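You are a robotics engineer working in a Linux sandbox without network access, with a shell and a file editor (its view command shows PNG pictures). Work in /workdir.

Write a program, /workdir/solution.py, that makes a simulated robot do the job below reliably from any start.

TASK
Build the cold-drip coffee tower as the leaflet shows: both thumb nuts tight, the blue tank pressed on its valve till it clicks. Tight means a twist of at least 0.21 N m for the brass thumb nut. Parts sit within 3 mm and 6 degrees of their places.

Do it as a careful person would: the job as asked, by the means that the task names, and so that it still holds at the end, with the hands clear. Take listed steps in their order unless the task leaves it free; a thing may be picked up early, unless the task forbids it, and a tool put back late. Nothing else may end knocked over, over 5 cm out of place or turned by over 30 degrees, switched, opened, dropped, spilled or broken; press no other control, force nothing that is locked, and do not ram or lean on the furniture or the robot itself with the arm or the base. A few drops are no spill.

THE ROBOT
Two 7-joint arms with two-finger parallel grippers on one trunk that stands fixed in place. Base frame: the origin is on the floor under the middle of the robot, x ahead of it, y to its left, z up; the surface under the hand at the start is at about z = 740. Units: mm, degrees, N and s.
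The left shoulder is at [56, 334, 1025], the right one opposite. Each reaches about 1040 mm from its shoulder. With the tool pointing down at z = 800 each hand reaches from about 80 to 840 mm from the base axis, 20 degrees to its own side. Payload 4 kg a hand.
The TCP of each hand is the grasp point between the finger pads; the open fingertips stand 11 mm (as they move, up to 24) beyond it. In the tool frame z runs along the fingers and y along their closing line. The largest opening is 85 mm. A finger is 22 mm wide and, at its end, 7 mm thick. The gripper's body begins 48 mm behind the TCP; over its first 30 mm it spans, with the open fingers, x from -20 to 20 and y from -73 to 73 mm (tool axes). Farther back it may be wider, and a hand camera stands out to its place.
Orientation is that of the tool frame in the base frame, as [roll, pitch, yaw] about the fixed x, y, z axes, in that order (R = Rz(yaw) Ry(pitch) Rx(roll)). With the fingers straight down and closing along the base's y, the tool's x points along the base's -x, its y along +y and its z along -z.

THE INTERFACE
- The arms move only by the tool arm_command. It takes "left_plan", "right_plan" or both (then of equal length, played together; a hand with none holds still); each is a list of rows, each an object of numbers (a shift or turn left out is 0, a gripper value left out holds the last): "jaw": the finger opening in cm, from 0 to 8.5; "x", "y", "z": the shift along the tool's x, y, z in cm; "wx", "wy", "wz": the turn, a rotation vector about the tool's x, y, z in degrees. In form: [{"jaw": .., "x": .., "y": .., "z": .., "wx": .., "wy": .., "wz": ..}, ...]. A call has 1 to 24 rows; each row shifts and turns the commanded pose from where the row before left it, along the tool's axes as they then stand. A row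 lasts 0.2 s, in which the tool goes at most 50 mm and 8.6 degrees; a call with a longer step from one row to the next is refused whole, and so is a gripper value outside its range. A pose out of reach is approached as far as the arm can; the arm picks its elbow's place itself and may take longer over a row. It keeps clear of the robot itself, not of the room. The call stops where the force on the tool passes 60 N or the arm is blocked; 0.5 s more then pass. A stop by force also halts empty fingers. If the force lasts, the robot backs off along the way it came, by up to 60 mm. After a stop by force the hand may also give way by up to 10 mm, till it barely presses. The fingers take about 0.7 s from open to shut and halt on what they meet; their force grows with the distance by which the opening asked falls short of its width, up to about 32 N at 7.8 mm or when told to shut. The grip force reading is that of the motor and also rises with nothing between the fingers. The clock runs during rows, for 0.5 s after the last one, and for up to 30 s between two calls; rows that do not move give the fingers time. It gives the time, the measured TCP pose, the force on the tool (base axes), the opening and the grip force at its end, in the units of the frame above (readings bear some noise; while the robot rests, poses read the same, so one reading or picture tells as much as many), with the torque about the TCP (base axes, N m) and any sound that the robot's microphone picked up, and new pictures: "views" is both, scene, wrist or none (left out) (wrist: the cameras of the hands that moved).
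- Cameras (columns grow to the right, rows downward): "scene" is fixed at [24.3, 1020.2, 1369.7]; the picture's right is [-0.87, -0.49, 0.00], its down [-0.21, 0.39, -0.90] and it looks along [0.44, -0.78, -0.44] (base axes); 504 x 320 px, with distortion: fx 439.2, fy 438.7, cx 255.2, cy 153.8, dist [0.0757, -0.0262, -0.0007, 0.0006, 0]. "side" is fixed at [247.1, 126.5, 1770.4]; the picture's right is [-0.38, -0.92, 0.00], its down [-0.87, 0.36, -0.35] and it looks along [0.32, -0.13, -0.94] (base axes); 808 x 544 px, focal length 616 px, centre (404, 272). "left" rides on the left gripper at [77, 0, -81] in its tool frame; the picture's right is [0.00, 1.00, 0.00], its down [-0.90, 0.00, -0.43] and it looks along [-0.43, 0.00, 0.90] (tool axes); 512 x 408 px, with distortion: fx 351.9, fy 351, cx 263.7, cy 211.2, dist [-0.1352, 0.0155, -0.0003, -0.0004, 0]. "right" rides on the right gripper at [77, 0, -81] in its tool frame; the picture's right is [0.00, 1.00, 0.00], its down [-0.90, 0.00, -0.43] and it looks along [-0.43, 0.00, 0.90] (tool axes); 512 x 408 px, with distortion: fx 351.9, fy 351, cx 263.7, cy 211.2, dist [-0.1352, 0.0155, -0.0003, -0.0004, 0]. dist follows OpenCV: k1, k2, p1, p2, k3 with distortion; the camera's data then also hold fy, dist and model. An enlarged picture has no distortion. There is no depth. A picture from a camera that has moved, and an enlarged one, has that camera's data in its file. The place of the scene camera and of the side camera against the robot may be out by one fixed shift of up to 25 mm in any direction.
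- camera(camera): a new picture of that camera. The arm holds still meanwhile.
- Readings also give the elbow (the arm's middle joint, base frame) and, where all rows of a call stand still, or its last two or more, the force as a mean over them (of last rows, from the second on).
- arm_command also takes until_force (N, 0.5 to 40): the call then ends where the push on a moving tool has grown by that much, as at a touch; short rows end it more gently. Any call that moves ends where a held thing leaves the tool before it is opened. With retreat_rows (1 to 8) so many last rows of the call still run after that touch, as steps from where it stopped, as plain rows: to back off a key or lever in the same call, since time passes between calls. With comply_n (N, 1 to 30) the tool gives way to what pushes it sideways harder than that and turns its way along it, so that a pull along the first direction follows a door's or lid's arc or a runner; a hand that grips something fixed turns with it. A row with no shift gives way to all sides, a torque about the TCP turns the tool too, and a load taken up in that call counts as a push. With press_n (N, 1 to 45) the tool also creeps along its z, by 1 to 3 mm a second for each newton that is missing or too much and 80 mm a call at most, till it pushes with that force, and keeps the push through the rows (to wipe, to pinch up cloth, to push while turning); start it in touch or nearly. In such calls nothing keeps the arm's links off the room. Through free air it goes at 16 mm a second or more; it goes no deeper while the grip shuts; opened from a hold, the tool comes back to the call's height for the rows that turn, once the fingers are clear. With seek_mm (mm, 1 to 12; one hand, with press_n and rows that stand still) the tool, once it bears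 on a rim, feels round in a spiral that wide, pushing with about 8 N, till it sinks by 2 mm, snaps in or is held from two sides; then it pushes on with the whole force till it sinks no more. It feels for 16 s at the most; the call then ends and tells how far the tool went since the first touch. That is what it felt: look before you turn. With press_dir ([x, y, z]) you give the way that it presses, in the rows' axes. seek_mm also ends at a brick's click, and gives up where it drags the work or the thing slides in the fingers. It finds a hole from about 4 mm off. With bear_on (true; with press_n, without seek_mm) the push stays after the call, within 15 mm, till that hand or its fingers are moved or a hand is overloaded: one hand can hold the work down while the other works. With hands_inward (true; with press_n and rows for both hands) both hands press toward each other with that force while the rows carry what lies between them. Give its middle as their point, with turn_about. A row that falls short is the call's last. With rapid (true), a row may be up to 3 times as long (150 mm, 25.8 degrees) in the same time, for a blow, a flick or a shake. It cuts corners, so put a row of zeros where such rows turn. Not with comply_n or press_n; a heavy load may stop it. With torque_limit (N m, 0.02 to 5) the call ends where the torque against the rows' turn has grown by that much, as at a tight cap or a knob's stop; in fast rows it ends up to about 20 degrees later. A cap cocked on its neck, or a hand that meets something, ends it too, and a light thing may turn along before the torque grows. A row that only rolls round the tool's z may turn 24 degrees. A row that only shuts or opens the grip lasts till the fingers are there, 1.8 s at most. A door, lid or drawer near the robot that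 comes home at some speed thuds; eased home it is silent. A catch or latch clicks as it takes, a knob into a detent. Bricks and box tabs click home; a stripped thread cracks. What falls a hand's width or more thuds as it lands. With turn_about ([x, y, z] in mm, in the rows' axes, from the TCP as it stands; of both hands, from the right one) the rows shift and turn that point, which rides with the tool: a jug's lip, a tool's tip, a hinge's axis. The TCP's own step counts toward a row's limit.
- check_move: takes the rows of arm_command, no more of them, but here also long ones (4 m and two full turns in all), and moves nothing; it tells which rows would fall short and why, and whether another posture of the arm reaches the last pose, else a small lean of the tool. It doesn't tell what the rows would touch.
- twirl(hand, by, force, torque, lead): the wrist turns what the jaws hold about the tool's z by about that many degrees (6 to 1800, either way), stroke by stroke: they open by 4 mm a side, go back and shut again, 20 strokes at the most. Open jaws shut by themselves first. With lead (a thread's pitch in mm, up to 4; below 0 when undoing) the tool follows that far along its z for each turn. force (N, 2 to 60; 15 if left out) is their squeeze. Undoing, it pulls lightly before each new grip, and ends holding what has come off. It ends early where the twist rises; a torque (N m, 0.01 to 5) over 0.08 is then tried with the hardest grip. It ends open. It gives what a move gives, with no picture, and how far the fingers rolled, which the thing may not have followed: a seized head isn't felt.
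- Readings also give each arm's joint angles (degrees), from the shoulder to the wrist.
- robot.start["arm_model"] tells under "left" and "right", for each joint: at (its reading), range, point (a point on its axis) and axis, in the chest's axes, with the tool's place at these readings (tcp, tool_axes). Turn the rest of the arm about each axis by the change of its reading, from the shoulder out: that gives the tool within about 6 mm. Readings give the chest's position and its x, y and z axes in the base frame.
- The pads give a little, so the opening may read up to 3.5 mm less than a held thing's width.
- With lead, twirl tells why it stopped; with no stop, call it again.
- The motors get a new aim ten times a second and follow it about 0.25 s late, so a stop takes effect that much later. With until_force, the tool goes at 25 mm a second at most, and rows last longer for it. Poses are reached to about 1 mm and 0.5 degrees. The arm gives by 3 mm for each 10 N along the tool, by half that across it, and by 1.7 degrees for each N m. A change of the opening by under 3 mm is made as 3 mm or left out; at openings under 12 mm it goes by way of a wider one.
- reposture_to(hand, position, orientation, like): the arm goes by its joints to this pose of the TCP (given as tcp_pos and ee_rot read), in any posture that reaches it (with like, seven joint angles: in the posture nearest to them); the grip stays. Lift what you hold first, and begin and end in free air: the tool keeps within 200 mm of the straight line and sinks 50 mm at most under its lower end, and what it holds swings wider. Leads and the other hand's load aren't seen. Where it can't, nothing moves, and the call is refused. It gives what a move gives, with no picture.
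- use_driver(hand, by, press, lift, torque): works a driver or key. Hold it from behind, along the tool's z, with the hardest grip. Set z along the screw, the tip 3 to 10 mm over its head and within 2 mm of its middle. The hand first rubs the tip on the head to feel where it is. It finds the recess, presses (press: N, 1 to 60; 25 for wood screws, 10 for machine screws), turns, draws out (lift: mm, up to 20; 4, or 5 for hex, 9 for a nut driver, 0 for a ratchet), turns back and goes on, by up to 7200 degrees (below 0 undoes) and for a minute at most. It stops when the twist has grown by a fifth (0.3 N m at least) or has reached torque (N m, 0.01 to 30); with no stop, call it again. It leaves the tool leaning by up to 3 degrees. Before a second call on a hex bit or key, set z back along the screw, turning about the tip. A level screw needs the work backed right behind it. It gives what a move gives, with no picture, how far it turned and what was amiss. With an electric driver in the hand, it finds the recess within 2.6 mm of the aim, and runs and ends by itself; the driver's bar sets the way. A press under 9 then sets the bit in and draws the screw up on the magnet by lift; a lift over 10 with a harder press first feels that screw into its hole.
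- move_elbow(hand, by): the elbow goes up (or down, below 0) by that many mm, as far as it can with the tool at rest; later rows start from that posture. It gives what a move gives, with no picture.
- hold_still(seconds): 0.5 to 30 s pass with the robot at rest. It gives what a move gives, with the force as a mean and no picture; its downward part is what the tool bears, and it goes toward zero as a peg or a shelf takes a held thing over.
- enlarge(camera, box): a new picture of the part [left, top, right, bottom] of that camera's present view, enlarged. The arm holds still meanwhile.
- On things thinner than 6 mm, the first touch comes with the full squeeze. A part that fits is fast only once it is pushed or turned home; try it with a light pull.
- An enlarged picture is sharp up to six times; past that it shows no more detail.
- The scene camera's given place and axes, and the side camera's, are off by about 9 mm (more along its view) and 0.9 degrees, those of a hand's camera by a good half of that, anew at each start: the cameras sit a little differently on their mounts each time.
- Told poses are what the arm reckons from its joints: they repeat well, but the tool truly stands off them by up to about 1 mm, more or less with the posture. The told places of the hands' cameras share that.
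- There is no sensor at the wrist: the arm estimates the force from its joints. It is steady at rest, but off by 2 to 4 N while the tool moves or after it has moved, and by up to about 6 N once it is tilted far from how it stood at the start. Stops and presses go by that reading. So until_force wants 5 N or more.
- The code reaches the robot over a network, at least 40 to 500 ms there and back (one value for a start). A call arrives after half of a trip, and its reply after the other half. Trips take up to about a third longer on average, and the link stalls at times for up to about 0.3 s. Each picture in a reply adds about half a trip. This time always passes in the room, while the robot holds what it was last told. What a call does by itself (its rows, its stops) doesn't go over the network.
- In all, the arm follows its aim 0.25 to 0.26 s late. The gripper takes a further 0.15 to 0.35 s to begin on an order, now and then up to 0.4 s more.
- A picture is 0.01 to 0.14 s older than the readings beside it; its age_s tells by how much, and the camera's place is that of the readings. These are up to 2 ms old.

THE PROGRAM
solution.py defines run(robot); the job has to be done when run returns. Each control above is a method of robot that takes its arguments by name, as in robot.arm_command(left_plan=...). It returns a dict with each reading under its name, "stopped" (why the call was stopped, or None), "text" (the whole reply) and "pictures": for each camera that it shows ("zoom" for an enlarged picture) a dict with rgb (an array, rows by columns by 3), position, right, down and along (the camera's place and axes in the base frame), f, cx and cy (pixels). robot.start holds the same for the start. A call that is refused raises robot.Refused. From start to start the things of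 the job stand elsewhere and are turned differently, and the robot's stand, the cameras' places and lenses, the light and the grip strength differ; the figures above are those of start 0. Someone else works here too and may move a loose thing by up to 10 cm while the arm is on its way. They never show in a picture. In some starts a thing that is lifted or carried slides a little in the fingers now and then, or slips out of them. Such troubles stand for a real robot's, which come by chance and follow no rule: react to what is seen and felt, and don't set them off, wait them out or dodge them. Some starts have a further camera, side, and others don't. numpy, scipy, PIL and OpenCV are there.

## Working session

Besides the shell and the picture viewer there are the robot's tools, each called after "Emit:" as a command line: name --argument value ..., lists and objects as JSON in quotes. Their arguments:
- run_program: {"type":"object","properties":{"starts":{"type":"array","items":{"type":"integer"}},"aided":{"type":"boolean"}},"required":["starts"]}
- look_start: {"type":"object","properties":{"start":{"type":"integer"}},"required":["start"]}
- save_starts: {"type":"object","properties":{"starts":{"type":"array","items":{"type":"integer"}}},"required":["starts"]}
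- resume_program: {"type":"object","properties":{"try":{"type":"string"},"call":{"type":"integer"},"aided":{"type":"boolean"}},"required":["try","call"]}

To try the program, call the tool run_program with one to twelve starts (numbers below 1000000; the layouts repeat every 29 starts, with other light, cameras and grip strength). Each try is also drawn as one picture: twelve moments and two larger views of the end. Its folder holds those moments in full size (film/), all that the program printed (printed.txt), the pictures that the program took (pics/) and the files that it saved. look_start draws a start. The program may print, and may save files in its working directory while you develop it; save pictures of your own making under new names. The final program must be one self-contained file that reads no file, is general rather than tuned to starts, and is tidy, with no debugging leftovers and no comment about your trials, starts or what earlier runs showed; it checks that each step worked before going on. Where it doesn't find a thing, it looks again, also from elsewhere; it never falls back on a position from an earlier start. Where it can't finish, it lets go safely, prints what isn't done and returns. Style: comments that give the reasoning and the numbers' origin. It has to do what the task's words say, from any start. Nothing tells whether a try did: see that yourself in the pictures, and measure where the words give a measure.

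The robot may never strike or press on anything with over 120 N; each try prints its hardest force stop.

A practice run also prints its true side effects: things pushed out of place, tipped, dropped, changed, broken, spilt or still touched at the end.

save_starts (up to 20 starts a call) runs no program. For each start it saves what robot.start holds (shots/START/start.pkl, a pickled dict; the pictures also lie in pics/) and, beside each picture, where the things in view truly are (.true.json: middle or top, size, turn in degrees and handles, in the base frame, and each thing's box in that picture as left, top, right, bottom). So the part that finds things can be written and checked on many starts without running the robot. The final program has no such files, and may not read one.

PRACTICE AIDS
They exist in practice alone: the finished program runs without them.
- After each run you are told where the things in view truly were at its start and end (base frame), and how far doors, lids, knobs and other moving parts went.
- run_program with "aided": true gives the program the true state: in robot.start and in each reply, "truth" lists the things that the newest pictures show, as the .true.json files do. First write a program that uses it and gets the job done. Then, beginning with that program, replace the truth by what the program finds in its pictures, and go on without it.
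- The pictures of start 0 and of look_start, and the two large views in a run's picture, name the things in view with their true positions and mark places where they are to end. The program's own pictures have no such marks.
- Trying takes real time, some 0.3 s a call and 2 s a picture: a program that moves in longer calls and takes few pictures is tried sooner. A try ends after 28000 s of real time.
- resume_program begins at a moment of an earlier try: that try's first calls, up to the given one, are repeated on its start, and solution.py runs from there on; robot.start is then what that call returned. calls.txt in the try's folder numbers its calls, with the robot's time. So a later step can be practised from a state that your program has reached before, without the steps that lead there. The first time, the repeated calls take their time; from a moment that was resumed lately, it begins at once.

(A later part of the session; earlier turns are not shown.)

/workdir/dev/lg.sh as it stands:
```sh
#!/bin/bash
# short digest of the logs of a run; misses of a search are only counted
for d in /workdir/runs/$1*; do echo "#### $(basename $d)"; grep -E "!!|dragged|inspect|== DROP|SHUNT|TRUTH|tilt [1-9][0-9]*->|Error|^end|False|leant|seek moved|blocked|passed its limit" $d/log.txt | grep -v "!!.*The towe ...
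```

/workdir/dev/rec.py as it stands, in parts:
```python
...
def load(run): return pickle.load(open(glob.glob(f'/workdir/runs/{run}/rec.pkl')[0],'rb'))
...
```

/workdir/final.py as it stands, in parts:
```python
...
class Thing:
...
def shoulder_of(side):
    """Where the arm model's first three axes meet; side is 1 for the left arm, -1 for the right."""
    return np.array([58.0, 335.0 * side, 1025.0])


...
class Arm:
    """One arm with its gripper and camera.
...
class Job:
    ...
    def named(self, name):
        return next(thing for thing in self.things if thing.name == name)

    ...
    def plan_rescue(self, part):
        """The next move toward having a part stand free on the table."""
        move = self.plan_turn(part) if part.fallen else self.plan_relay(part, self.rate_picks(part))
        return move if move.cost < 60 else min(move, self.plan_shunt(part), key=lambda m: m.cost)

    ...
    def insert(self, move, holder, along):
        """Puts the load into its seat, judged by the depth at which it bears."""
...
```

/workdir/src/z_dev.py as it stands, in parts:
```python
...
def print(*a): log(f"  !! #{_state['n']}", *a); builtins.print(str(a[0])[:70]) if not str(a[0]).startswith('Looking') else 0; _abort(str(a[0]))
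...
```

Emit:
run_program --starts '[174,175,178,181,182,184,185,186,189,190]' --aided true

```text
start 174: the program ran to its end; ended at 1429 s after 633 calls; force stops 0; side effects: none; picture: runs/044_start174/film.png
truly, at the start (base frame, mm): tower base middle [585.0, -19.0, 849.0], turned -89.0 degrees; clear carafe middle [386.0, 224.0, 770.0], turned 93.0 degrees; black funnel middle [513.0, 252.0, 748.0], turned -127.0 degrees; dark shelf board middle [451.0, 26.0, 746.0], turned -74.0 degrees; amber grounds cup middle [502.0, 366.0, 767.0], turned -151.0 degrees; mesh filter middle [719.0, -11.0, 761.0], turned 171.0 degrees; white drip spreader middle [644.0, 321.0, 747.0], turned 113.0 degrees; pale shelf board middle [487.0, -417.0, 746.0], turned -23.0 degrees; steel drip valve middle [562.0, -254.0, 761.0], turned 50.0 degrees; wooden tank lid middle [760.0, -216.0, 752.0], turned 39.0 degrees; brass thumb nut middle [351.0, -22.0, 747.0], turned -124.0 degrees; brass thumb nut middle [417.0, -168.0, 747.0], turned 177.0 degrees; blue water tank middle [670.0, 173.0, 773.0], turned -41.0 degrees
truly, at the end (base frame, mm): tower base middle [585.0, -19.0, 849.0], turned -89.0 degrees; clear carafe middle [586.0, -18.0, 792.0], turned 86.0 degrees; black funnel middle [586.0, -18.0, 822.0], turned -142.0 degrees; dark shelf board middle [585.0, -19.0, 858.0], turned -89.0 degrees; amber grounds cup middle [586.0, -19.0, 869.0], turned 173.0 degrees; mesh filter middle [586.0, -19.0, 866.0], turned -180.0 degrees; white drip spreader middle [586.0, -19.0, 896.0], turned 83.0 degrees; pale shelf board middle [586.0, -19.0, 942.0], turned 91.0 degrees; steel drip valve middle [585.0, -19.0, 947.0], turned 68.0 degrees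; wooden tank lid middle [586.0, -19.0, 1023.0], turned 62.0 degrees; brass thumb nut middle [584.0, 51.0, 955.0], turned -93.0 degrees; brass thumb nut middle [587.0, -89.0, 955.0], turned 132.0 degrees; blue water tank middle [585.0, -19.0, 985.0], turned -105.0 degrees
The tower stands, with both nuts tight and the tank clicked home.

start 175: the program ran to its end; ended at 1587 s after 551 calls; force stops 0; side effects: dt cup on the floor; picture: runs/044_start175/film.png
truly, at the start (base frame, mm): tower base middle [685.0, -262.0, 849.0], turned 96.0 degrees; clear carafe middle [801.0, 9.0, 770.0], turned 87.0 degrees; black funnel middle [465.0, 48.0, 748.0], turned 38.0 degrees; dark shelf board middle [734.0, 131.0, 746.0], turned -161.0 degrees; amber grounds cup middle [556.0, 310.0, 767.0], turned 171.0 degrees; mesh filter middle [705.0, 296.0, 761.0], turned -161.0 degrees; white drip spreader middle [571.0, 142.0, 747.0], turned 41.0 degrees; pale shelf board middle [613.0, -501.0, 746.0], turned -3.0 degrees; steel drip valve middle [567.0, -394.0, 761.0], turned -153.0 degrees; wooden tank lid middle [716.0, -66.0, 752.0], turned -101.0 degrees; brass thumb nut middle [598.0, -62.0, 747.0], turned -24.0 degrees; brass thumb nut middle [520.0, -97.0, 747.0], turned -78.0 degrees; blue water tank middle [519.0, -300.0, 773.0], turned -140.0 degrees
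truly, at the end (base frame, mm): tower base middle [685.0, -262.0, 849.0], turned 96.0 degrees; clear carafe middle [685.0, -263.0, 792.0], turned 68.0 degrees; black funnel middle [684.0, -262.0, 822.0], turned -53.0 degrees; dark shelf board middle [685.0, -262.0, 858.0], turned -84.0 degrees; amber grounds cup middle [1132.0, 362.0, 27.0], turned 121.0 degrees; mesh filter middle [705.0, 296.0, 761.0], turned -161.0 degrees; white drip spreader middle [571.0, 142.0, 747.0], turned 41.0 degrees; pale shelf board middle [613.0, -501.0, 746.0], turned -3.0 degrees; steel drip valve middle [567.0, -394.0, 761.0], turned -153.0 degrees; wooden tank lid middle [716.0, -66.0, 752.0], turned -101.0 degrees; brass thumb nut middle [598.0, -62.0, 747.0], turned -24.0 degrees; brass thumb nut middle [520.0, -97.0, 747.0], turned -78.0 degrees; blue water tank middle [483.0, -384.0, 773.0], turned -144.0 degrees
Starting afresh: the cup cannot be found.

start 178: the program ran to its end; ended at 826 s after 429 calls; force stops 0; side effects: none; picture: runs/044_start178/film.png
truly, at the start (base frame, mm): tower base middle [520.0, -47.0, 849.0], turned -71.0 degrees; clear carafe middle [586.0, 114.0, 770.0], turned 2.0 degrees; black funnel middle [796.0, 382.0, 748.0], turned 123.0 degrees; dark shelf board middle [547.0, 285.0, 746.0], turned 66.0 degrees; amber grounds cup middle [703.0, 89.0, 767.0], turned -38.0 degrees; mesh filter middle [676.0, -52.0, 761.0], turned -156.0 degrees; white drip spreader middle [719.0, 200.0, 747.0], turned 30.0 degrees; pale shelf board middle [702.0, -317.0, 746.0], turned -94.0 degrees; steel drip valve middle [594.0, -344.0, 761.0], turned 45.0 degrees; wooden tank lid middle [460.0, -237.0, 752.0], turned -52.0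 degrees; brass thumb nut middle [470.0, -346.0, 747.0], turned -7.0 degrees; brass thumb nut middle [421.0, -366.0, 747.0], turned -7.0 degrees; blue water tank middle [657.0, -169.0, 773.0], turned 172.0 degrees
truly, at the end (base frame, mm): tower base middle [520.0, -47.0, 849.0], turned -71.0 degrees; clear carafe middle [520.0, -47.0, 792.0], turned 29.0 degrees; black funnel middle [520.0, -47.0, 822.0], turned 71.0 degrees; dark shelf board middle [520.0, -48.0, 858.0], turned -71.0 degrees; amber grounds cup middle [520.0, -48.0, 869.0], turned -46.0 degrees; mesh filter middle [521.0, -47.0, 866.0], turned -130.0 degrees; white drip spreader middle [521.0, -48.0, 896.0], turned -37.0 degrees; pale shelf board middle [591.0, -156.0, 760.0], turned -136.0 degrees; steel drip valve middle [594.0, -344.0, 761.0], turned 45.0 degrees; wooden tank lid middle [460.0, -237.0, 752.0], turned -52.0 degrees; brass thumb nut middle [470.0, -346.0, 747.0], turned -7.0 degrees; brass thumb nut middle [421.0, -366.0, 747.0], turned -7.0 degrees; blue water tank middle [658.0, -170.0, 773.0], turned 173.0 degrees
Starting afresh: no hand can bring the pale board to its place.

start 181: the program ran to its end; ended at 1515 s after 686 calls; force stops 0; side effects: none; picture: runs/044_start181/film.png
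truly, at the start (base frame, mm): tower base middle [472.0, -130.0, 849.0], turned 3.0 degrees; clear carafe middle [571.0, -12.0, 770.0], turned -58.0 degrees; black funnel middle [468.0, 106.0, 748.0], turned -19.0 degrees; dark shelf board middle [712.0, -62.0, 746.0], turned 57.0 degrees; amber grounds cup middle [617.0, 88.0, 767.0], turned -118.0 degrees; mesh filter middle [469.0, 215.0, 761.0], turned -2.0 degrees; white drip spreader middle [498.0, 307.0, 747.0], turned -144.0 degrees; pale shelf board middle [501.0, -335.0, 746.0], turned 83.0 degrees; steel drip valve middle [713.0, -341.0, 761.0], turned -86.0 degrees; wooden tank lid middle [575.0, -520.0, 752.0], turned 107.0 degrees; brass thumb nut middle [375.0, -246.0, 747.0], turned -1.0 degrees; brass thumb nut middle [387.0, -308.0, 747.0], turned -94.0 degrees; blue water tank middle [632.0, -242.0, 773.0], turned 71.0 degrees
truly, at the end (base frame, mm): tower base middle [472.0, -130.0, 849.0], turned 3.0 degrees; clear carafe middle [472.0, -130.0, 792.0], turned -62.0 degrees; black funnel middle [471.0, -130.0, 822.0], turned -31.0 degrees; dark shelf board middle [472.0, -130.0, 858.0], turned 3.0 degrees; amber grounds cup middle [472.0, -129.0, 869.0], turned -116.0 degrees; mesh filter middle [471.0, -129.0, 866.0], turned 85.0 degrees; white drip spreader middle [472.0, -130.0, 896.0], turned -149.0 degrees; pale shelf board middle [472.0, -130.0, 942.0], turned 3.0 degrees; steel drip valve middle [471.0, -130.0, 947.0], turned -53.0 degrees; wooden tank lid middle [471.0, -129.0, 1023.0], turned 155.0 degrees; brass thumb nut middle [402.0, -133.0, 955.0], turned 102.0 degrees; brass thumb nut middle [541.0, -126.0, 955.0], turned -130.0 degrees; blue water tank middle [471.0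, -130.0, 985.0], turned 88.0 degrees
The tower stands, with both nuts tight and the tank clicked home.

start 182: the program ran to its end; ended at 474 s after 245 calls; force stops 0; side effects: none; picture: runs/044_start182/film.png
truly, at the start (base frame, mm): tower base middle [592.0, -21.0, 849.0], turned -93.0 degrees; clear carafe middle [498.0, 334.0, 770.0], turned 152.0 degrees; black funnel middle [515.0, 156.0, 748.0], turned 164.0 degrees; dark shelf board middle [622.0, 198.0, 746.0], turned -98.0 degrees; amber grounds cup middle [716.0, -152.0, 767.0], turned -63.0 degrees; mesh filter middle [716.0, 257.0, 761.0], turned -130.0 degrees; white drip spreader middle [670.0, 379.0, 747.0], turned 179.0 degrees; pale shelf board middle [557.0, -268.0, 746.0], turned -122.0 degrees; steel drip valve middle [442.0, -238.0, 761.0], turned 120.0 degrees; wooden tank lid middle [728.0, -291.0, 752.0], turned -67.0 degrees; brass thumb nut middle [477.0, -94.0, 747.0], turned -2.0 degrees; brass thumb nut middle [691.0, -19.0, 747.0], turned 59.0 degrees; blue water tank middle [732.0, 49.0, 773.0], turned 87.0 degrees
truly, at the end (base frame, mm): tower base middle [592.0, -21.0, 849.0], turned -93.0 degrees; clear carafe middle [593.0, -21.0, 792.0], turned 119.0 degrees; black funnel middle [593.0, -22.0, 822.0], turned 153.0 degrees; dark shelf board middle [592.0, -21.0, 858.0], turned -93.0 degrees; amber grounds cup middle [787.0, 34.0, 766.0], turned -37.0 degrees; mesh filter middle [716.0, 257.0, 761.0], turned -130.0 degrees; white drip spreader middle [670.0, 379.0, 747.0], turned 179.0 degrees; pale shelf board middle [557.0, -268.0, 746.0], turned -122.0 degrees; steel drip valve middle [442.0, -238.0, 761.0], turned 120.0 degrees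; wooden tank lid middle [728.0, -291.0, 752.0], turned -67.0 degrees; brass thumb nut middle [477.0, -94.0, 747.0], turned -2.0 degrees; brass thumb nut middle [691.0, -19.0, 747.0], turned 59.0 degrees; blue water tank middle [731.0, 49.0, 773.0], turned 87.0 degrees
Starting afresh: no hand can bring the cup to its place.

start 184: the program ran to its end; ended at 2156 s after 981 calls; force stops 0; side effects: none; picture: runs/044_start184/film.png
truly, at the start (base frame, mm): tower base middle [593.0, -240.0, 849.0], turned 12.0 degrees; clear carafe middle [411.0, -209.0, 770.0], turned -174.0 degrees; black funnel middle [437.0, 176.0, 748.0], turned -118.0 degrees; dark shelf board middle [583.0, 89.0, 746.0], turned 84.0 degrees; amber grounds cup middle [402.0, -61.0, 767.0], turned -24.0 degrees; mesh filter middle [719.0, 381.0, 761.0], turned -115.0 degrees; white drip spreader middle [533.0, 321.0, 747.0], turned -146.0 degrees; pale shelf board middle [537.0, -421.0, 746.0], turned -138.0 degrees; steel drip valve middle [400.0, -310.0, 761.0], turned -103.0 degrees; wooden tank lid middle [675.0, 29.0, 752.0], turned -85.0 degrees; brass thumb nut middle [529.0, -109.0, 747.0], turned 164.0 degrees; brass thumb nut middle [707.0, -380.0, 747.0], turned -109.0 degrees; blue water tank middle [698.0, 122.0, 773.0], turned -142.0 degrees
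truly, at the end (base frame, mm): tower base middle [593.0, -241.0, 849.0], turned 12.0 degrees; clear carafe middle [594.0, -241.0, 792.0], turned 172.0 degrees; black funnel middle [594.0, -241.0, 822.0], turned -120.0 degrees; dark shelf board middle [594.0, -241.0, 858.0], turned 12.0 degrees; amber grounds cup middle [594.0, -240.0, 869.0], turned 28.0 degrees; mesh filter middle [595.0, -241.0, 866.0], turned -17.0 degrees; white drip spreader middle [595.0, -240.0, 896.0], turned 155.0 degrees; pale shelf board middle [593.0, -240.0, 942.0], turned -168.0 degrees; steel drip valve middle [593.0, -241.0, 947.0], turned -172.0 degrees; wooden tank lid middle [593.0, -240.0, 1023.0], turned -119.0 degrees; brass thumb nut middle [525.0, -255.0, 955.0], turned -132.0 degrees; brass thumb nut middle [662.0, -226.0, 955.0], turned -130.0 degrees; blue water tank middle [593.0, -241.0, 985.0], turned -159.0 degrees
The tower stands, with both nuts tight and the tank clicked home.

start 185: the program ran to its end; ended at 2621 s after 977 calls; force stops 0; side effects: dt valve on the floor; picture: runs/044_start185/film.png
truly, at the start (base frame, mm): tower base middle [492.0, -81.0, 849.0], turned 84.0 degrees; clear carafe middle [504.0, 176.0, 770.0], turned -69.0 degrees; black funnel middle [500.0, 72.0, 748.0], turned 9.0 degrees; dark shelf board middle [669.0, 83.0, 746.0], turned 142.0 degrees; amber grounds cup middle [534.0, 277.0, 767.0], turned -123.0 degrees; mesh filter middle [709.0, -85.0, 761.0], turned -129.0 degrees; white drip spreader middle [666.0, 222.0, 747.0], turned -68.0 degrees; pale shelf board middle [692.0, -194.0, 746.0], turned 15.0 degrees; steel drip valve middle [521.0, -490.0, 761.0], turned 44.0 degrees; wooden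 tank lid middle [536.0, -249.0, 752.0], turned -157.0 degrees; brass thumb nut middle [554.0, -339.0, 747.0], turned 128.0 degrees; brass thumb nut middle [678.0, -378.0, 747.0], turned 52.0 degrees; blue water tank middle [834.0, -299.0, 773.0], turned -169.0 degrees
truly, at the end (base frame, mm): tower base middle [492.0, -81.0, 849.0], turned 84.0 degrees; clear carafe middle [492.0, -81.0, 792.0], turned -77.0 degrees; black funnel middle [492.0, -82.0, 822.0], turned -12.0 degrees; dark shelf board middle [492.0, -81.0, 858.0], turned 84.0 degrees; amber grounds cup middle [492.0, -80.0, 869.0], turned -81.0 degrees; mesh filter middle [491.0, -79.0, 866.0], turned -119.0 degrees; white drip spreader middle [491.0, -80.0, 896.0], turned -164.0 degrees; pale shelf board middle [493.0, -81.0, 942.0], turned 84.0 degrees; steel drip valve middle [-138.0, -452.0, 15.0], turned -91.0 degrees; wooden tank lid middle [551.0, -261.0, 752.0], turned -145.0 degrees; brass thumb nut middle [484.0, -151.0, 955.0], turned 118.0 degrees; brass thumb nut middle [500.0, -11.0, 955.0], turned 91.0 degrees; blue water tank middle [834.0, -299.0, 773.0], turned -169.0 degrees
Starting afresh: the valve cannot be found.

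start 186: the program ran to its end; ended at 2063 s after 876 calls; force stops 0; side effects: none; picture: runs/044_start186/film.png
truly, at the start (base frame, mm): tower base middle [564.0, -34.0, 849.0], turned -174.0 degrees; clear carafe middle [529.0, 193.0, 770.0], turned -166.0 degrees; black funnel middle [418.0, 157.0, 748.0], turned -89.0 degrees; dark shelf board middle [514.0, 287.0, 746.0], turned 2.0 degrees; amber grounds cup middle [615.0, 124.0, 767.0], turned -9.0 degrees; mesh filter middle [809.0, 300.0, 761.0], turned 44.0 degrees; white drip spreader middle [769.0, 390.0, 747.0], turned 4.0 degrees; pale shelf board middle [527.0, -279.0, 746.0], turned 100.0 degrees; steel drip valve middle [431.0, -168.0, 761.0], turned -55.0 degrees; wooden tank lid middle [415.0, -306.0, 752.0], turned -143.0 degrees; brass thumb nut middle [425.0, 79.0, 747.0], turned 24.0 degrees; brass thumb nut middle [393.0, -35.0, 747.0], turned 141.0 degrees; blue water tank middle [660.0, -164.0, 773.0], turned 26.0 degrees
truly, at the end (base frame, mm): tower base middle [564.0, -34.0, 849.0], turned -174.0 degrees; clear carafe middle [565.0, -33.0, 792.0], turned -167.0 degrees; black funnel middle [565.0, -33.0, 822.0], turned -74.0 degrees; dark shelf board middle [565.0, -33.0, 858.0], turned 6.0 degrees; amber grounds cup middle [564.0, -34.0, 869.0], turned 169.0 degrees; mesh filter middle [564.0, -34.0, 866.0], turned 165.0 degrees; white drip spreader middle [564.0, -34.0, 896.0], turned 18.0 degrees; pale shelf board middle [564.0, -33.0, 942.0], turned 7.0 degrees; steel drip valve middle [564.0, -33.0, 947.0], turned -105.0 degrees; wooden tank lid middle [564.0, -33.0, 1023.0], turned -76.0 degrees; brass thumb nut middle [634.0, -26.0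, 955.0], turned -13.0 degrees; brass thumb nut middle [494.0, -41.0, 955.0], turned 15.0 degrees; blue water tank middle [564.0, -33.0, 985.0], turned 43.0 degrees
The tower stands, with both nuts tight and the tank clicked home.

start 189: the program ran to its end; ended at 1141 s after 518 calls; force stops 0; side effects: none; picture: runs/044_start189/film.png
truly, at the start (base frame, mm): tower base middle [595.0, -107.0, 849.0], turned 85.0 degrees; clear carafe middle [739.0, -46.0, 770.0], turned -82.0 degrees; black funnel middle [443.0, 114.0, 748.0], turned 114.0 degrees; dark shelf board middle [594.0, 128.0, 746.0], turned -94.0 degrees; amber grounds cup middle [712.0, 64.0, 767.0], turned -84.0 degrees; mesh filter middle [521.0, 95.0, 761.0], turned 93.0 degrees; white drip spreader middle [742.0, 205.0, 747.0], turned 164.0 degrees; pale shelf board middle [455.0, -148.0, 746.0], turned 77.0 degrees; steel drip valve middle [750.0, -411.0, 761.0], turned -159.0 degrees; wooden tank lid middle [524.0, -319.0, 752.0], turned -135.0 degrees; brass thumb nut middle [708.0, -206.0, 747.0], turned -73.0 degrees; brass thumb nut middle [667.0, -435.0, 747.0], turned -98.0 degrees; blue water tank middle [538.0, -525.0, 773.0], turned 156.0 degrees
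truly, at the end (base frame, mm): tower base middle [595.0, -107.0, 849.0], turned 85.0 degrees; clear carafe middle [595.0, -107.0, 792.0], turned -64.0 degrees; black funnel middle [595.0, -107.0, 822.0], turned 123.0 degrees; dark shelf board middle [596.0, -108.0, 858.0], turned 85.0 degrees; amber grounds cup middle [596.0, -108.0, 869.0], turned -119.0 degrees; mesh filter middle [596.0, -107.0, 866.0], turned 72.0 degrees; white drip spreader middle [597.0, -107.0, 896.0], turned 128.0 degrees; pale shelf board middle [546.0, -66.0, 828.0], turned 36.0 degrees; steel drip valve middle [750.0, -411.0, 761.0], turned -159.0 degrees; wooden tank lid middle [524.0, -319.0, 752.0], turned -135.0 degrees; brass thumb nut middle [708.0, -206.0, 747.0], turned -73.0 degrees; brass thumb nut middle [667.0, -435.0, 747.0], turned -98.0 degrees; blue water tank middle [538.0, -525.0, 773.0], turned 156.0 degrees
Starting afresh: the pale board cannot be found.

start 190: the program ran to its end; ended at 1729 s after 707 calls; force stops 0; side effects: none; picture: runs/044_start190/film.png
truly, at the start (base frame, mm): tower base middle [412.0, -13.0, 849.0], turned 103.0 degrees; clear carafe middle [426.0, 211.0, 770.0], turned 149.0 degrees; black funnel middle [569.0, 443.0, 748.0], turned -15.0 degrees; dark shelf board middle [527.0, 237.0, 746.0], turned -84.0 degrees; amber grounds cup middle [632.0, 239.0, 767.0], turned -108.0 degrees; mesh filter middle [757.0, 452.0, 761.0], turned -90.0 degrees; white drip spreader middle [822.0, 275.0, 747.0], turned 61.0 degrees; pale shelf board middle [546.0, -93.0, 746.0], turned 97.0 degrees; steel drip valve middle [521.0, -335.0, 761.0], turned 13.0 degrees; wooden tank lid middle [638.0, 74.0, 752.0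], turned 103.0 degrees; brass thumb nut middle [674.0, -130.0, 747.0], turned 73.0 degrees; brass thumb nut middle [594.0, -301.0, 747.0], turned 150.0 degrees; blue water tank middle [543.0, 85.0, 773.0], turned -22.0 degrees
truly, at the end (base frame, mm): tower base middle [412.0, -13.0, 849.0], turned 103.0 degrees; clear carafe middle [412.0, -13.0, 792.0], turned -21.0 degrees; black funnel middle [412.0, -12.0, 822.0], turned -46.0 degrees; dark shelf board middle [412.0, -13.0, 858.0], turned 103.0 degrees; amber grounds cup middle [413.0, -13.0, 869.0], turned -124.0 degrees; mesh filter middle [414.0, -13.0, 866.0], turned -153.0 degrees; white drip spreader middle [414.0, -13.0, 896.0], turned 7.0 degrees; pale shelf board middle [412.0, -13.0, 942.0], turned 103.0 degrees; steel drip valve middle [413.0, -14.0, 947.0], turned 49.0 degrees; wooden tank lid middle [413.0, -14.0, 1023.0], turned 79.0 degrees; brass thumb nut middle [396.0, 55.0, 955.0], turned 67.0 degrees; brass thumb nut middle [429.0, -81.0, 955.0], turned 158.0 degrees; blue water tank middle [413.0, -14.0, 985.0], turned -39.0 degrees
The tower stands, with both nuts tight and the tank clicked home.
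```

```bash
cd /workdir; dev/lg.sh 044 150 24
```

```text
#### 044_start174
== DROP nut #332 [-128 33 155] from base
== DROP tank #533 [ 7 61 236] from base
end 633 1429 297MB {}
#### 044_start175
 !! #128 SLIP
== DROP carafe #168 [-34 -23 222] from base
== DROP cup #369 [-56 118 210] from base
 (11 misses)
 !! #549 Starting afresh: the cup cannot be found.
end 551 1586.7 496MB {}
#### 044_start178
 !! #116 SLIP
== DROP spreader #284 [ 18 50 231] from base
== DROP pale board #359 [ 84 -86 225] from base
 #412 ins pale board at [ 544 -220] m=0.65 tilt 9 low 7.6 err [-51.8 -50 0.2] tilt 148 dyaw -0.3
 #420 ins pale board at [644 -88] m=0.50 tilt 5 low 14 err [49.7 48.2 2.5] tilt 148 dyaw 0.1
 #427 ins pale board at [ 604 -132] m=1.17 tilt 9 low 8.5 err [ 1.7 -0.3 -0.5] tilt 148 dyaw -0.1
 TRUTH odd {'pale board': [([591, -156, 760], 148)]}
 !! #427 Starting afresh: no hand can bring the pale board to its place.
end 429 825.5 536MB {'pale board': [([591, -156, 760], 148)]}
#### 044_start181
== DROP filter #227 [-18 43 189] from base
 #284 ins filter at [460 24] m=1.14 tilt 109 err [-1.1 0.2 -0.1] tilt 107
 TRUTH odd {'filter': [([459, 39, 752], 107)]}
 plan filter at [459 19] left pitch -44 az 92->-150 cost 19.6 RELAY [464 22] tilt 109->12
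== DROP nut #432 [-87 -68 222] from base
end 686 1514.6 353MB {}
#### 044_start182
== DROP cup #186 [ 17 -48 231] from base
 #243 ins cup at [780 16] m=1.27 tilt 90 err [-0.6 0.5 1 ] tilt 90
 TRUTH odd {'cup': [([787, 34, 766], 90)]}
 !! #243 Starting afresh: no hand can bring the cup to its place.
end 245 474.4 333MB {'cup': [([787, 34, 766], 90)]}
#### 044_start184
 !! #93 the hand met something on its way down to the carafe.
== DROP cup #223 [-43 9 231] from base
 #279 ins cup at [620 56] m=1.54 tilt 90 err [-0.7 0.5 0.4] tilt 90
 TRUTH odd {'cup': [([626, 37, 767], 90)]}
 SHUNT cup left [625 37 771 -3 0] -> [520 60 770 -31 0] jaw 64 cost 15.6
 #296 ins cup at [520 60] m=1.42 tilt 76 err [-0.3 1.3 0.5] tilt 76
 plan cup at [510 39] left pitch -44 az 59->-90 cost 11.2 RELAY [520 20] tilt 76->0
 !! #378 SLIP
 #431 ins filter at [652 260] m=1.16 tilt 108 err [-0.9 1.7 -0 ] tilt 107
 TRUTH odd {'filter': [([654, 280, 752], 107)]}
 plan filter at [652 262] left pitch -44 az 87->-120 cost 20 RELAY [602 204] tilt 108->12
 !! #541 SLIP
== DROP nut #639 [-71 35 222] from base
 #669 ins nut at [444 -88] m=1.14 tilt 179 err [ 0.3 0.3 -0.7] tilt 180
 TRUTH odd {'nut': [([443, -89, 747], 180)]}
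 plan nut at [443 -89] left pitch -44 az 183->-120 cost 18.1 RELAY [444 -94] tilt 179->90
 #710 ins nut at [ 440 -100] m=1.25 tilt 90 err [1.2 0.3 0.6] tilt 90
 plan nut at [449 -95] left pitch -44 az 236->-120 cost 13.2 RELAY [ 440 -100] tilt 90->0
end 981 2155.8 345MB {}
#### 044_start185
 seek moved [-1.5 -1.3 -2.4]
== DROP cup #189 [-16 37 231] from base
 #242 ins cup at [516 168] m=1.55 tilt 76 err [ 1.5 -0.4 0.1] tilt 76
 TRUTH odd {'cup': [([513, 153, 767], 76)]}
 plan cup at [523 128] left pitch -44 az 108->-60 cost 11.1 RELAY [620 100] tilt 76->0
 !! #265 the cup did not meet the table.
 #326 ins cup at [518 153] m=1.59 tilt 76 err [1.6 0.6 0.3] tilt 76
 TRUTH odd {'cup': [([517, 153, 767], 76)]}
 plan cup at [526 129] left pitch -44 az 107->-60 cost 11.1 RELAY [620 100] tilt 76->0
 !! #347 the cup did not meet the table.
 !! #393 SLIP
== DROP valve #805 [ 4 -77 236] from base
 (9 misses)
 TRUTH odd {'valve': [([-138, -452, 15], 56)]}
 (1 misses)
 TRUTH odd {'valve': [([-138, -452, 15], 56)]}
 !! #974 Starting afresh: the valve cannot be found.
end 977 2620.6 461MB {'valve': [([-138, -452, 15], 56)]}
#### 044_start186
 !! #178 SLIP
 #233 ins cup at [608 76] m=1.58 tilt 76 err [-0.1 -0.4 -0 ] tilt 76
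 TRUTH odd {'cup': [([624, 87, 767], 76)]}
 plan cup at [601 73] left pitch -20 az 31->-120 cost 14.7 RELAY [560 120] tilt 76->0
== DROP filter #340 [ 18 81 151] from base
 #396 ins filter at [528 60] m=0.87 tilt 110 err [-0.9 0.4 0.4] tilt 107
 TRUTH odd {'filter': [([528, 58, 752], 107)]}
 SHUNT filter right [529 59 765 96 0] -> [502 178 765 49 0] jaw 57 cost 15.5
 #415 ins filter at [500 180] m=1.11 tilt 109 err [-0.6 0.8 -0.4] tilt 107
 plan filter at [517 168] right pitch -36 az 143->-30 cost 24.1 RELAY [456 182] tilt 109->12
== DROP valve #680 [-52 -28 236] from base
 #735 ins valve at [ 536 -232] m=1.23 tilt 57 err [-0.6 1.1 0.5] tilt 56
 TRUTH odd {'valve': [([536, -231, 755], 56)]}
 plan valve at [ 539 -247] left pitch 12 az -80->180 cost 9 RELAY [ 460 -180] tilt 57->0
end 876 2062.8 386MB {}
#### 044_start189
== DROP dark board #146 [ 7 47 232] from base
 #172 ins dark board at [610 171] m=2.49 tilt 0 err [ 0.8 -0.7 -0.2] tilt 180 dyaw -0.2
 TRUTH odd {'dark board': [([610, 171, 746], 180)]}
== DROP pale board #325 [-33 -8 232] from base
 (3 misses)
 #403 ins pale board at [ 596 -108 936] m=-0.79 tilt 2 low 191 err [ 46.8 -25.6 110.6] tilt 64 dyaw 33.6
 (6 misses)
 TRUTH odd {'dark board': [([596, -108, 858], 180)], 'pale board': [([546, -66, 828], 64)]}
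 (3 misses)
 TRUTH odd {'dark board': [([596, -108, 858], 180)], 'pale board': [([546, -66, 828], 64)]}
 !! #516 Starting afresh: the pale board cannot be found.
end 518 1140.9 356MB {'dark board': [([596, -108, 858], 180)], 'pale board': [([546, -66, 828], 64)]}
#### 044_start190
== DROP carafe #103 [ 17 147 197] from base
 #155 ins carafe at [380 228] m=1.65 tilt 90 err [-0.1 1.7 -0.6] tilt 90
 TRUTH odd {'carafe': [([360, 239, 769], 90)]}
 plan carafe at [376 216] right pitch -4 az 123->150 cost 11.3 RELAY [466 165] tilt 90->90
 #191 ins carafe at [440 180] m=1.44 tilt 90 err [-0.6 1.1 -0.4] tilt 90
 plan carafe at [464 164] right pitch -44 az 151->-30 cost 13.6 RELAY [440 200] tilt 90->0
== DROP dark board #311 [ 45 84 233] from base
end 707 1729.3 349MB {}
```

```bash
cd /workdir; python - <<'E'
import cv2,numpy as np
ims=[cv2.imread(f'runs/044_start{n}/film.png')[600:] for n in (178,182,189)]
cv2.imwrite('pics/a.png',np.vstack(ims))
E
grep -n -A14 "plan cup at \[523" runs/044_start185/log.txt | cut -c1-200; grep -A14 "plan cup at \[526" runs/044_start185/log.txt | cut -c1-200; grep -B8 -A1 "#93 Look" runs/044_start184/log.txt | cut -c1-200
```

```text
66:  plan cup at [523. 128.] left pitch -44.0 az 108->-60 cost 11.1 RELAY [620. 100.] tilt 76->0
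67-    #244 fit cup approach m=2.06 d=[0.1 0.  0. ] err [ 1.7 -0.4  0.1] tilt 76
68-    #247 fit cup grip m=1.07 d=[0.9 1.5 0. ] err [1.7 0.8 0.1] tilt 76
69-    #254 settle left [ 0.39 -0.65 -0.15]
70-    #256 fit cup grip m=1.41 d=[5.2 0.  0. ] err [3.3 0.1 0.1] tilt 76
71-    #260 route left miss [ 0.  0. 60.  0. -0.] joints [-21.  52. -54.  94.  35.  29.  20.] off [-17.  11. -31.  -1.  55.   3. -44.]
72-    #261 hold cup m=0.75/1.41 d=[-7.3 -0.6  4.4] a=[-0.  -7.7 -0. ] err [-2.6 -0.4 -8.8] tilt 1
73-  #265 lower short -5.9 lateral [ 0.3 -0.2] F [-2.5, -1.4, -0.5]
74-  !! #265 Looking again: the cup did not meet the table.
75-      #271 arm_command ['stopped in row 13 (left hand): touch'] F [-2.9, 0.7, 0.3] [0.05, -0.14, 0.26] [508.9, 169.6, 776.6] 53.6 
76-  #271 lower short 0.1 lateral [-0.3  0.4] F [-2.9, 0.7, 0.3]
77-    #277 reposture left elbow off [ 16. -46.   5.]
78-    #299 reposture left elbow off [ 24. -68.   6.]
79-    #312 reposture right elbow off [33. 85.  5.]
80-  #326 inspect cup at [518. 153. 740.] 10s m=1.59 tilt 76 low -0.3 err [1.6 0.6 0.3] tilt 76
  plan cup at [526. 129.] left pitch -44.0 az 107->-60 cost 11.1 RELAY [620. 100.] tilt 76->0
    #328 fit cup approach m=2.03 d=[-0.1  0.1  0. ] err [1.4 0.7 0.3] tilt 76
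    #331 fit cup grip m=1.71 d=[ 1.4 -0.7  0. ] err [ 2.2 -0.2  0.3] tilt 76
    #337 fit cup grip m=1.61 d=[0.9 0.1 0. ] err [1.4 0.  0.3] tilt 76
    #341 route left miss [-0.  1. 58. -0.  0.] joints [-22.  52. -55.  96.  37.  28.  19.] off [-17.  11. -32.  -1.  59.   3. -49.]
    #342 hold cup m=0.82/1.61 d=[-6.4 -0.4  3.5] a=[ 0.  -7.5  0. ] err [-1.3  0.8 -7.5] tilt 1
  #347 lower short -5.0 lateral [ 0.4 -0. ] F [-3.1, -1.8, 0.1]
  !! #347 Looking again: the cup did not meet the table.
      #349 arm_command ['stopped in row 21 (left hand): the held thing left the tool'] F [-0.5, -1.8, -0.3] [0.34, 0.12, -0.01] [542.0, 152.1, 870.4] 38.1 
    #353 reposture left elbow off [ 17. -51.   6.]
  #376 inspect cup at [557. 119. 740.] 10s m=1.85 tilt 0 low -0.4 err [ 1.7  0.2 -0.3] tilt 0
  survey #376 worst [('valve', np.float64(2.1)), ('spreader', np.float64(1.8))] tube [array([ 499., -427.])]
  base err [0.4 0.2 0. ] tilt 0 dyaw -0.8
  plan cup at [557. 118.] right pitch 0 az 45->46 cost 2.7 
    #379 fit cup approach m=1.67 d=[-1.5 -0.8  0. ] err [ 0.1 -0.5  0. ] tilt 0
    #71 reposture left elbow off [ 21. -60.   6.]
    #82 reposture right elbow off [24. 65.  5.]
  survey #89 worst [('dark board', np.float64(1.8)), ('nut', np.float64(1.8))] tube [array([ 452., -379.])]
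  base err [1.4 0.4 0. ] tilt 0 dyaw 0.5
== #89 t=176.1 install ('carafe', 'base', 0)
  plan carafe at [ 412. -208.] right pitch 5 az 45->50 cost 4.8 
    #91 fit carafe approach m=1.46 d=[ 0.2 -0.3  0. ] err [1.2 0.4 0. ] tilt 0
      #93 arm_command ['stopped in row 21 (right hand): touch'] F [-0.4, 0.4, 2.1] [-0.03, 0.18, 0.08] [413.7, -208.2, 813.2] 74.3 
  !! #93 Looking again: the hand met something on its way down to the carafe.
  #119 inspect carafe at [ 427. -258.  740.] 7s m=1.34 tilt 0 low -0.3 err [ 0.6  0.7 -0.2] tilt 0
```

View /workdir/pics/a.png

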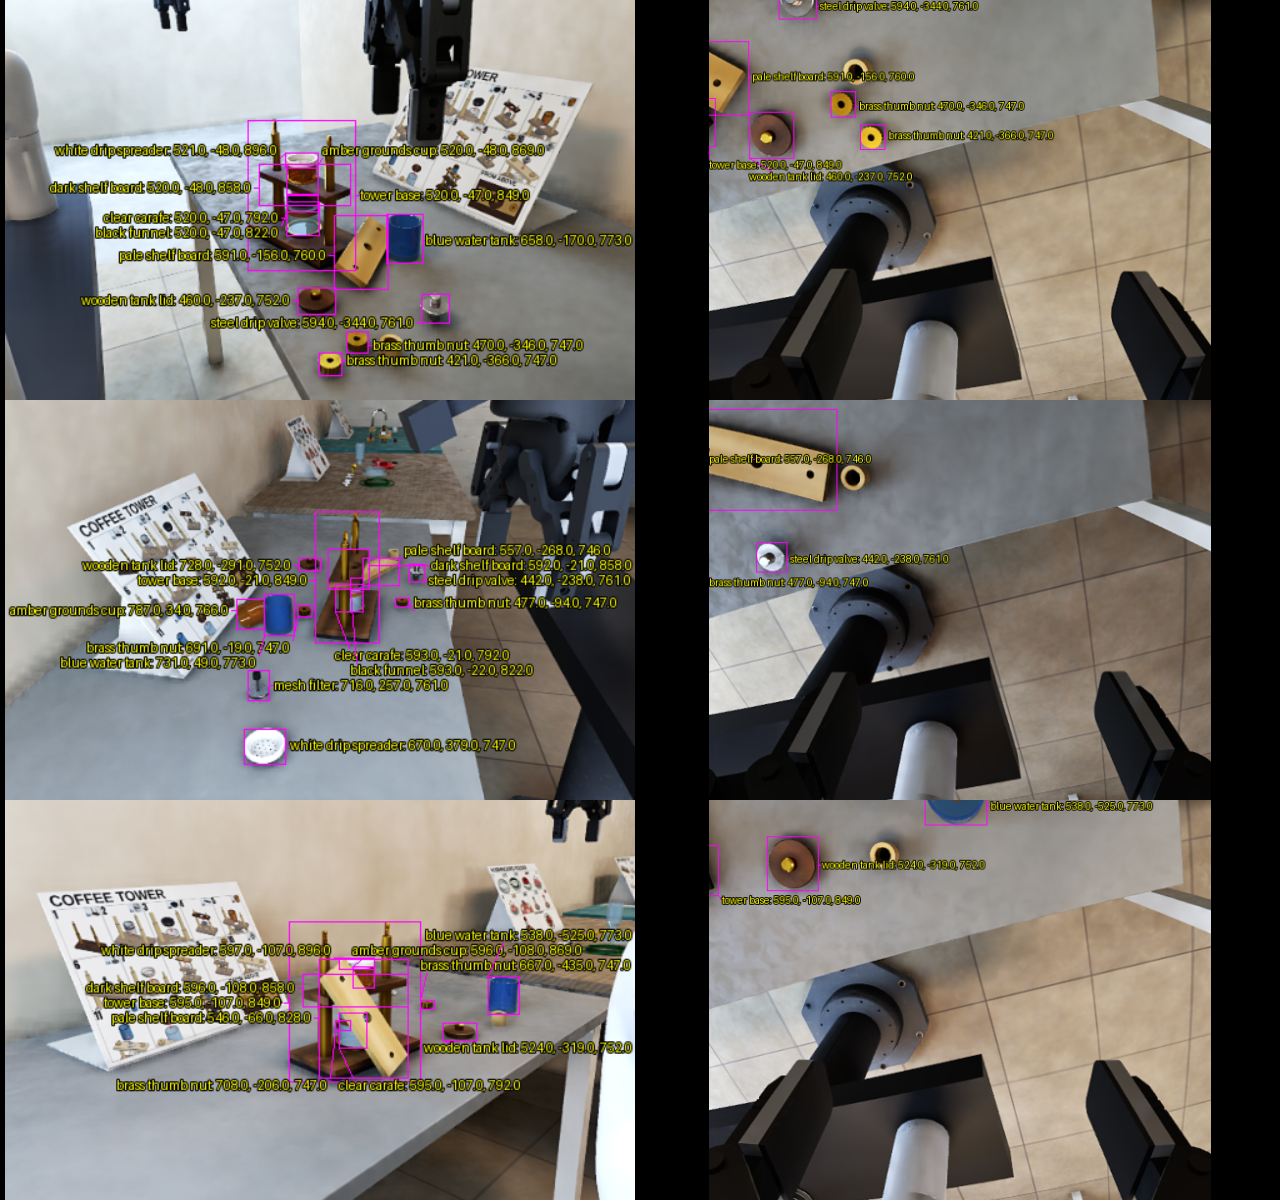

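```bash
cd /workdir; cat > dev/state.py <<'E'
import sys; sys.path.insert(0,'/workdir/dev'); from rec import *
def job_at(run,i=-1):
    R=load(run); n,things,area=R['states'][i]
    j=S.Job.__new__(S.Job); j.things=[];j.tower=[];j.area=area;j.mishaps=[]
    for d in things:
        d=dict(d); b=d.pop('built'); t=S.Thing(**d); j.things.append(t)
        if b: j.tower.append(t)
    j.arms=[]
    for name,side in(('left',1),('right',-1)):
        a=S.Arm.__new__(S.Arm); a.name=name;a.side=side;a.shoulder=S.shoulder_of(side)[:2]; j.arms.append(a)
    return j
def show(m): return (type(m).__name__,round(m.cost,1),m.arm and m.arm.name,getattr(m,'start',None),getattr(m,'end',None),m.goal and m.goal.place)
E
cat > /tmp/t.py <<'E'
import sys; sys.path.insert(0,'/workdir/dev'); from state import *
for run,name in(('044_start182','cup'),('044_start178','pale board')):
    j=job_at(run); p=j.named(name); print(run,p.middle,p.yaw,p.tilt,j.named('leaflet').place,show(j.plan_rescue(p)))
    j.things.remove(j.named('tank')); print(show(j.plan_rescue(p)))
E
OMP_NUM_THREADS=1 timeout 300 python /tmp/t.py
```

```text
044_start182 [786.44  34.53 767.01] -127.1362199151564 89.77631021679393 [842.  28. 740.] ('Move', inf, None, None, None, None)
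('Move', np.float64(34.0), 'right', None, None, array([ 522.78, -193.15,  761.36]))
044_start178 [ 592.7  -156.29  759.46] 43.92679888363611 9.152871238774765 [849.   0. 740.] ('Move', inf, None, None, None, None)
('Move', inf, None, None, None, None)
```

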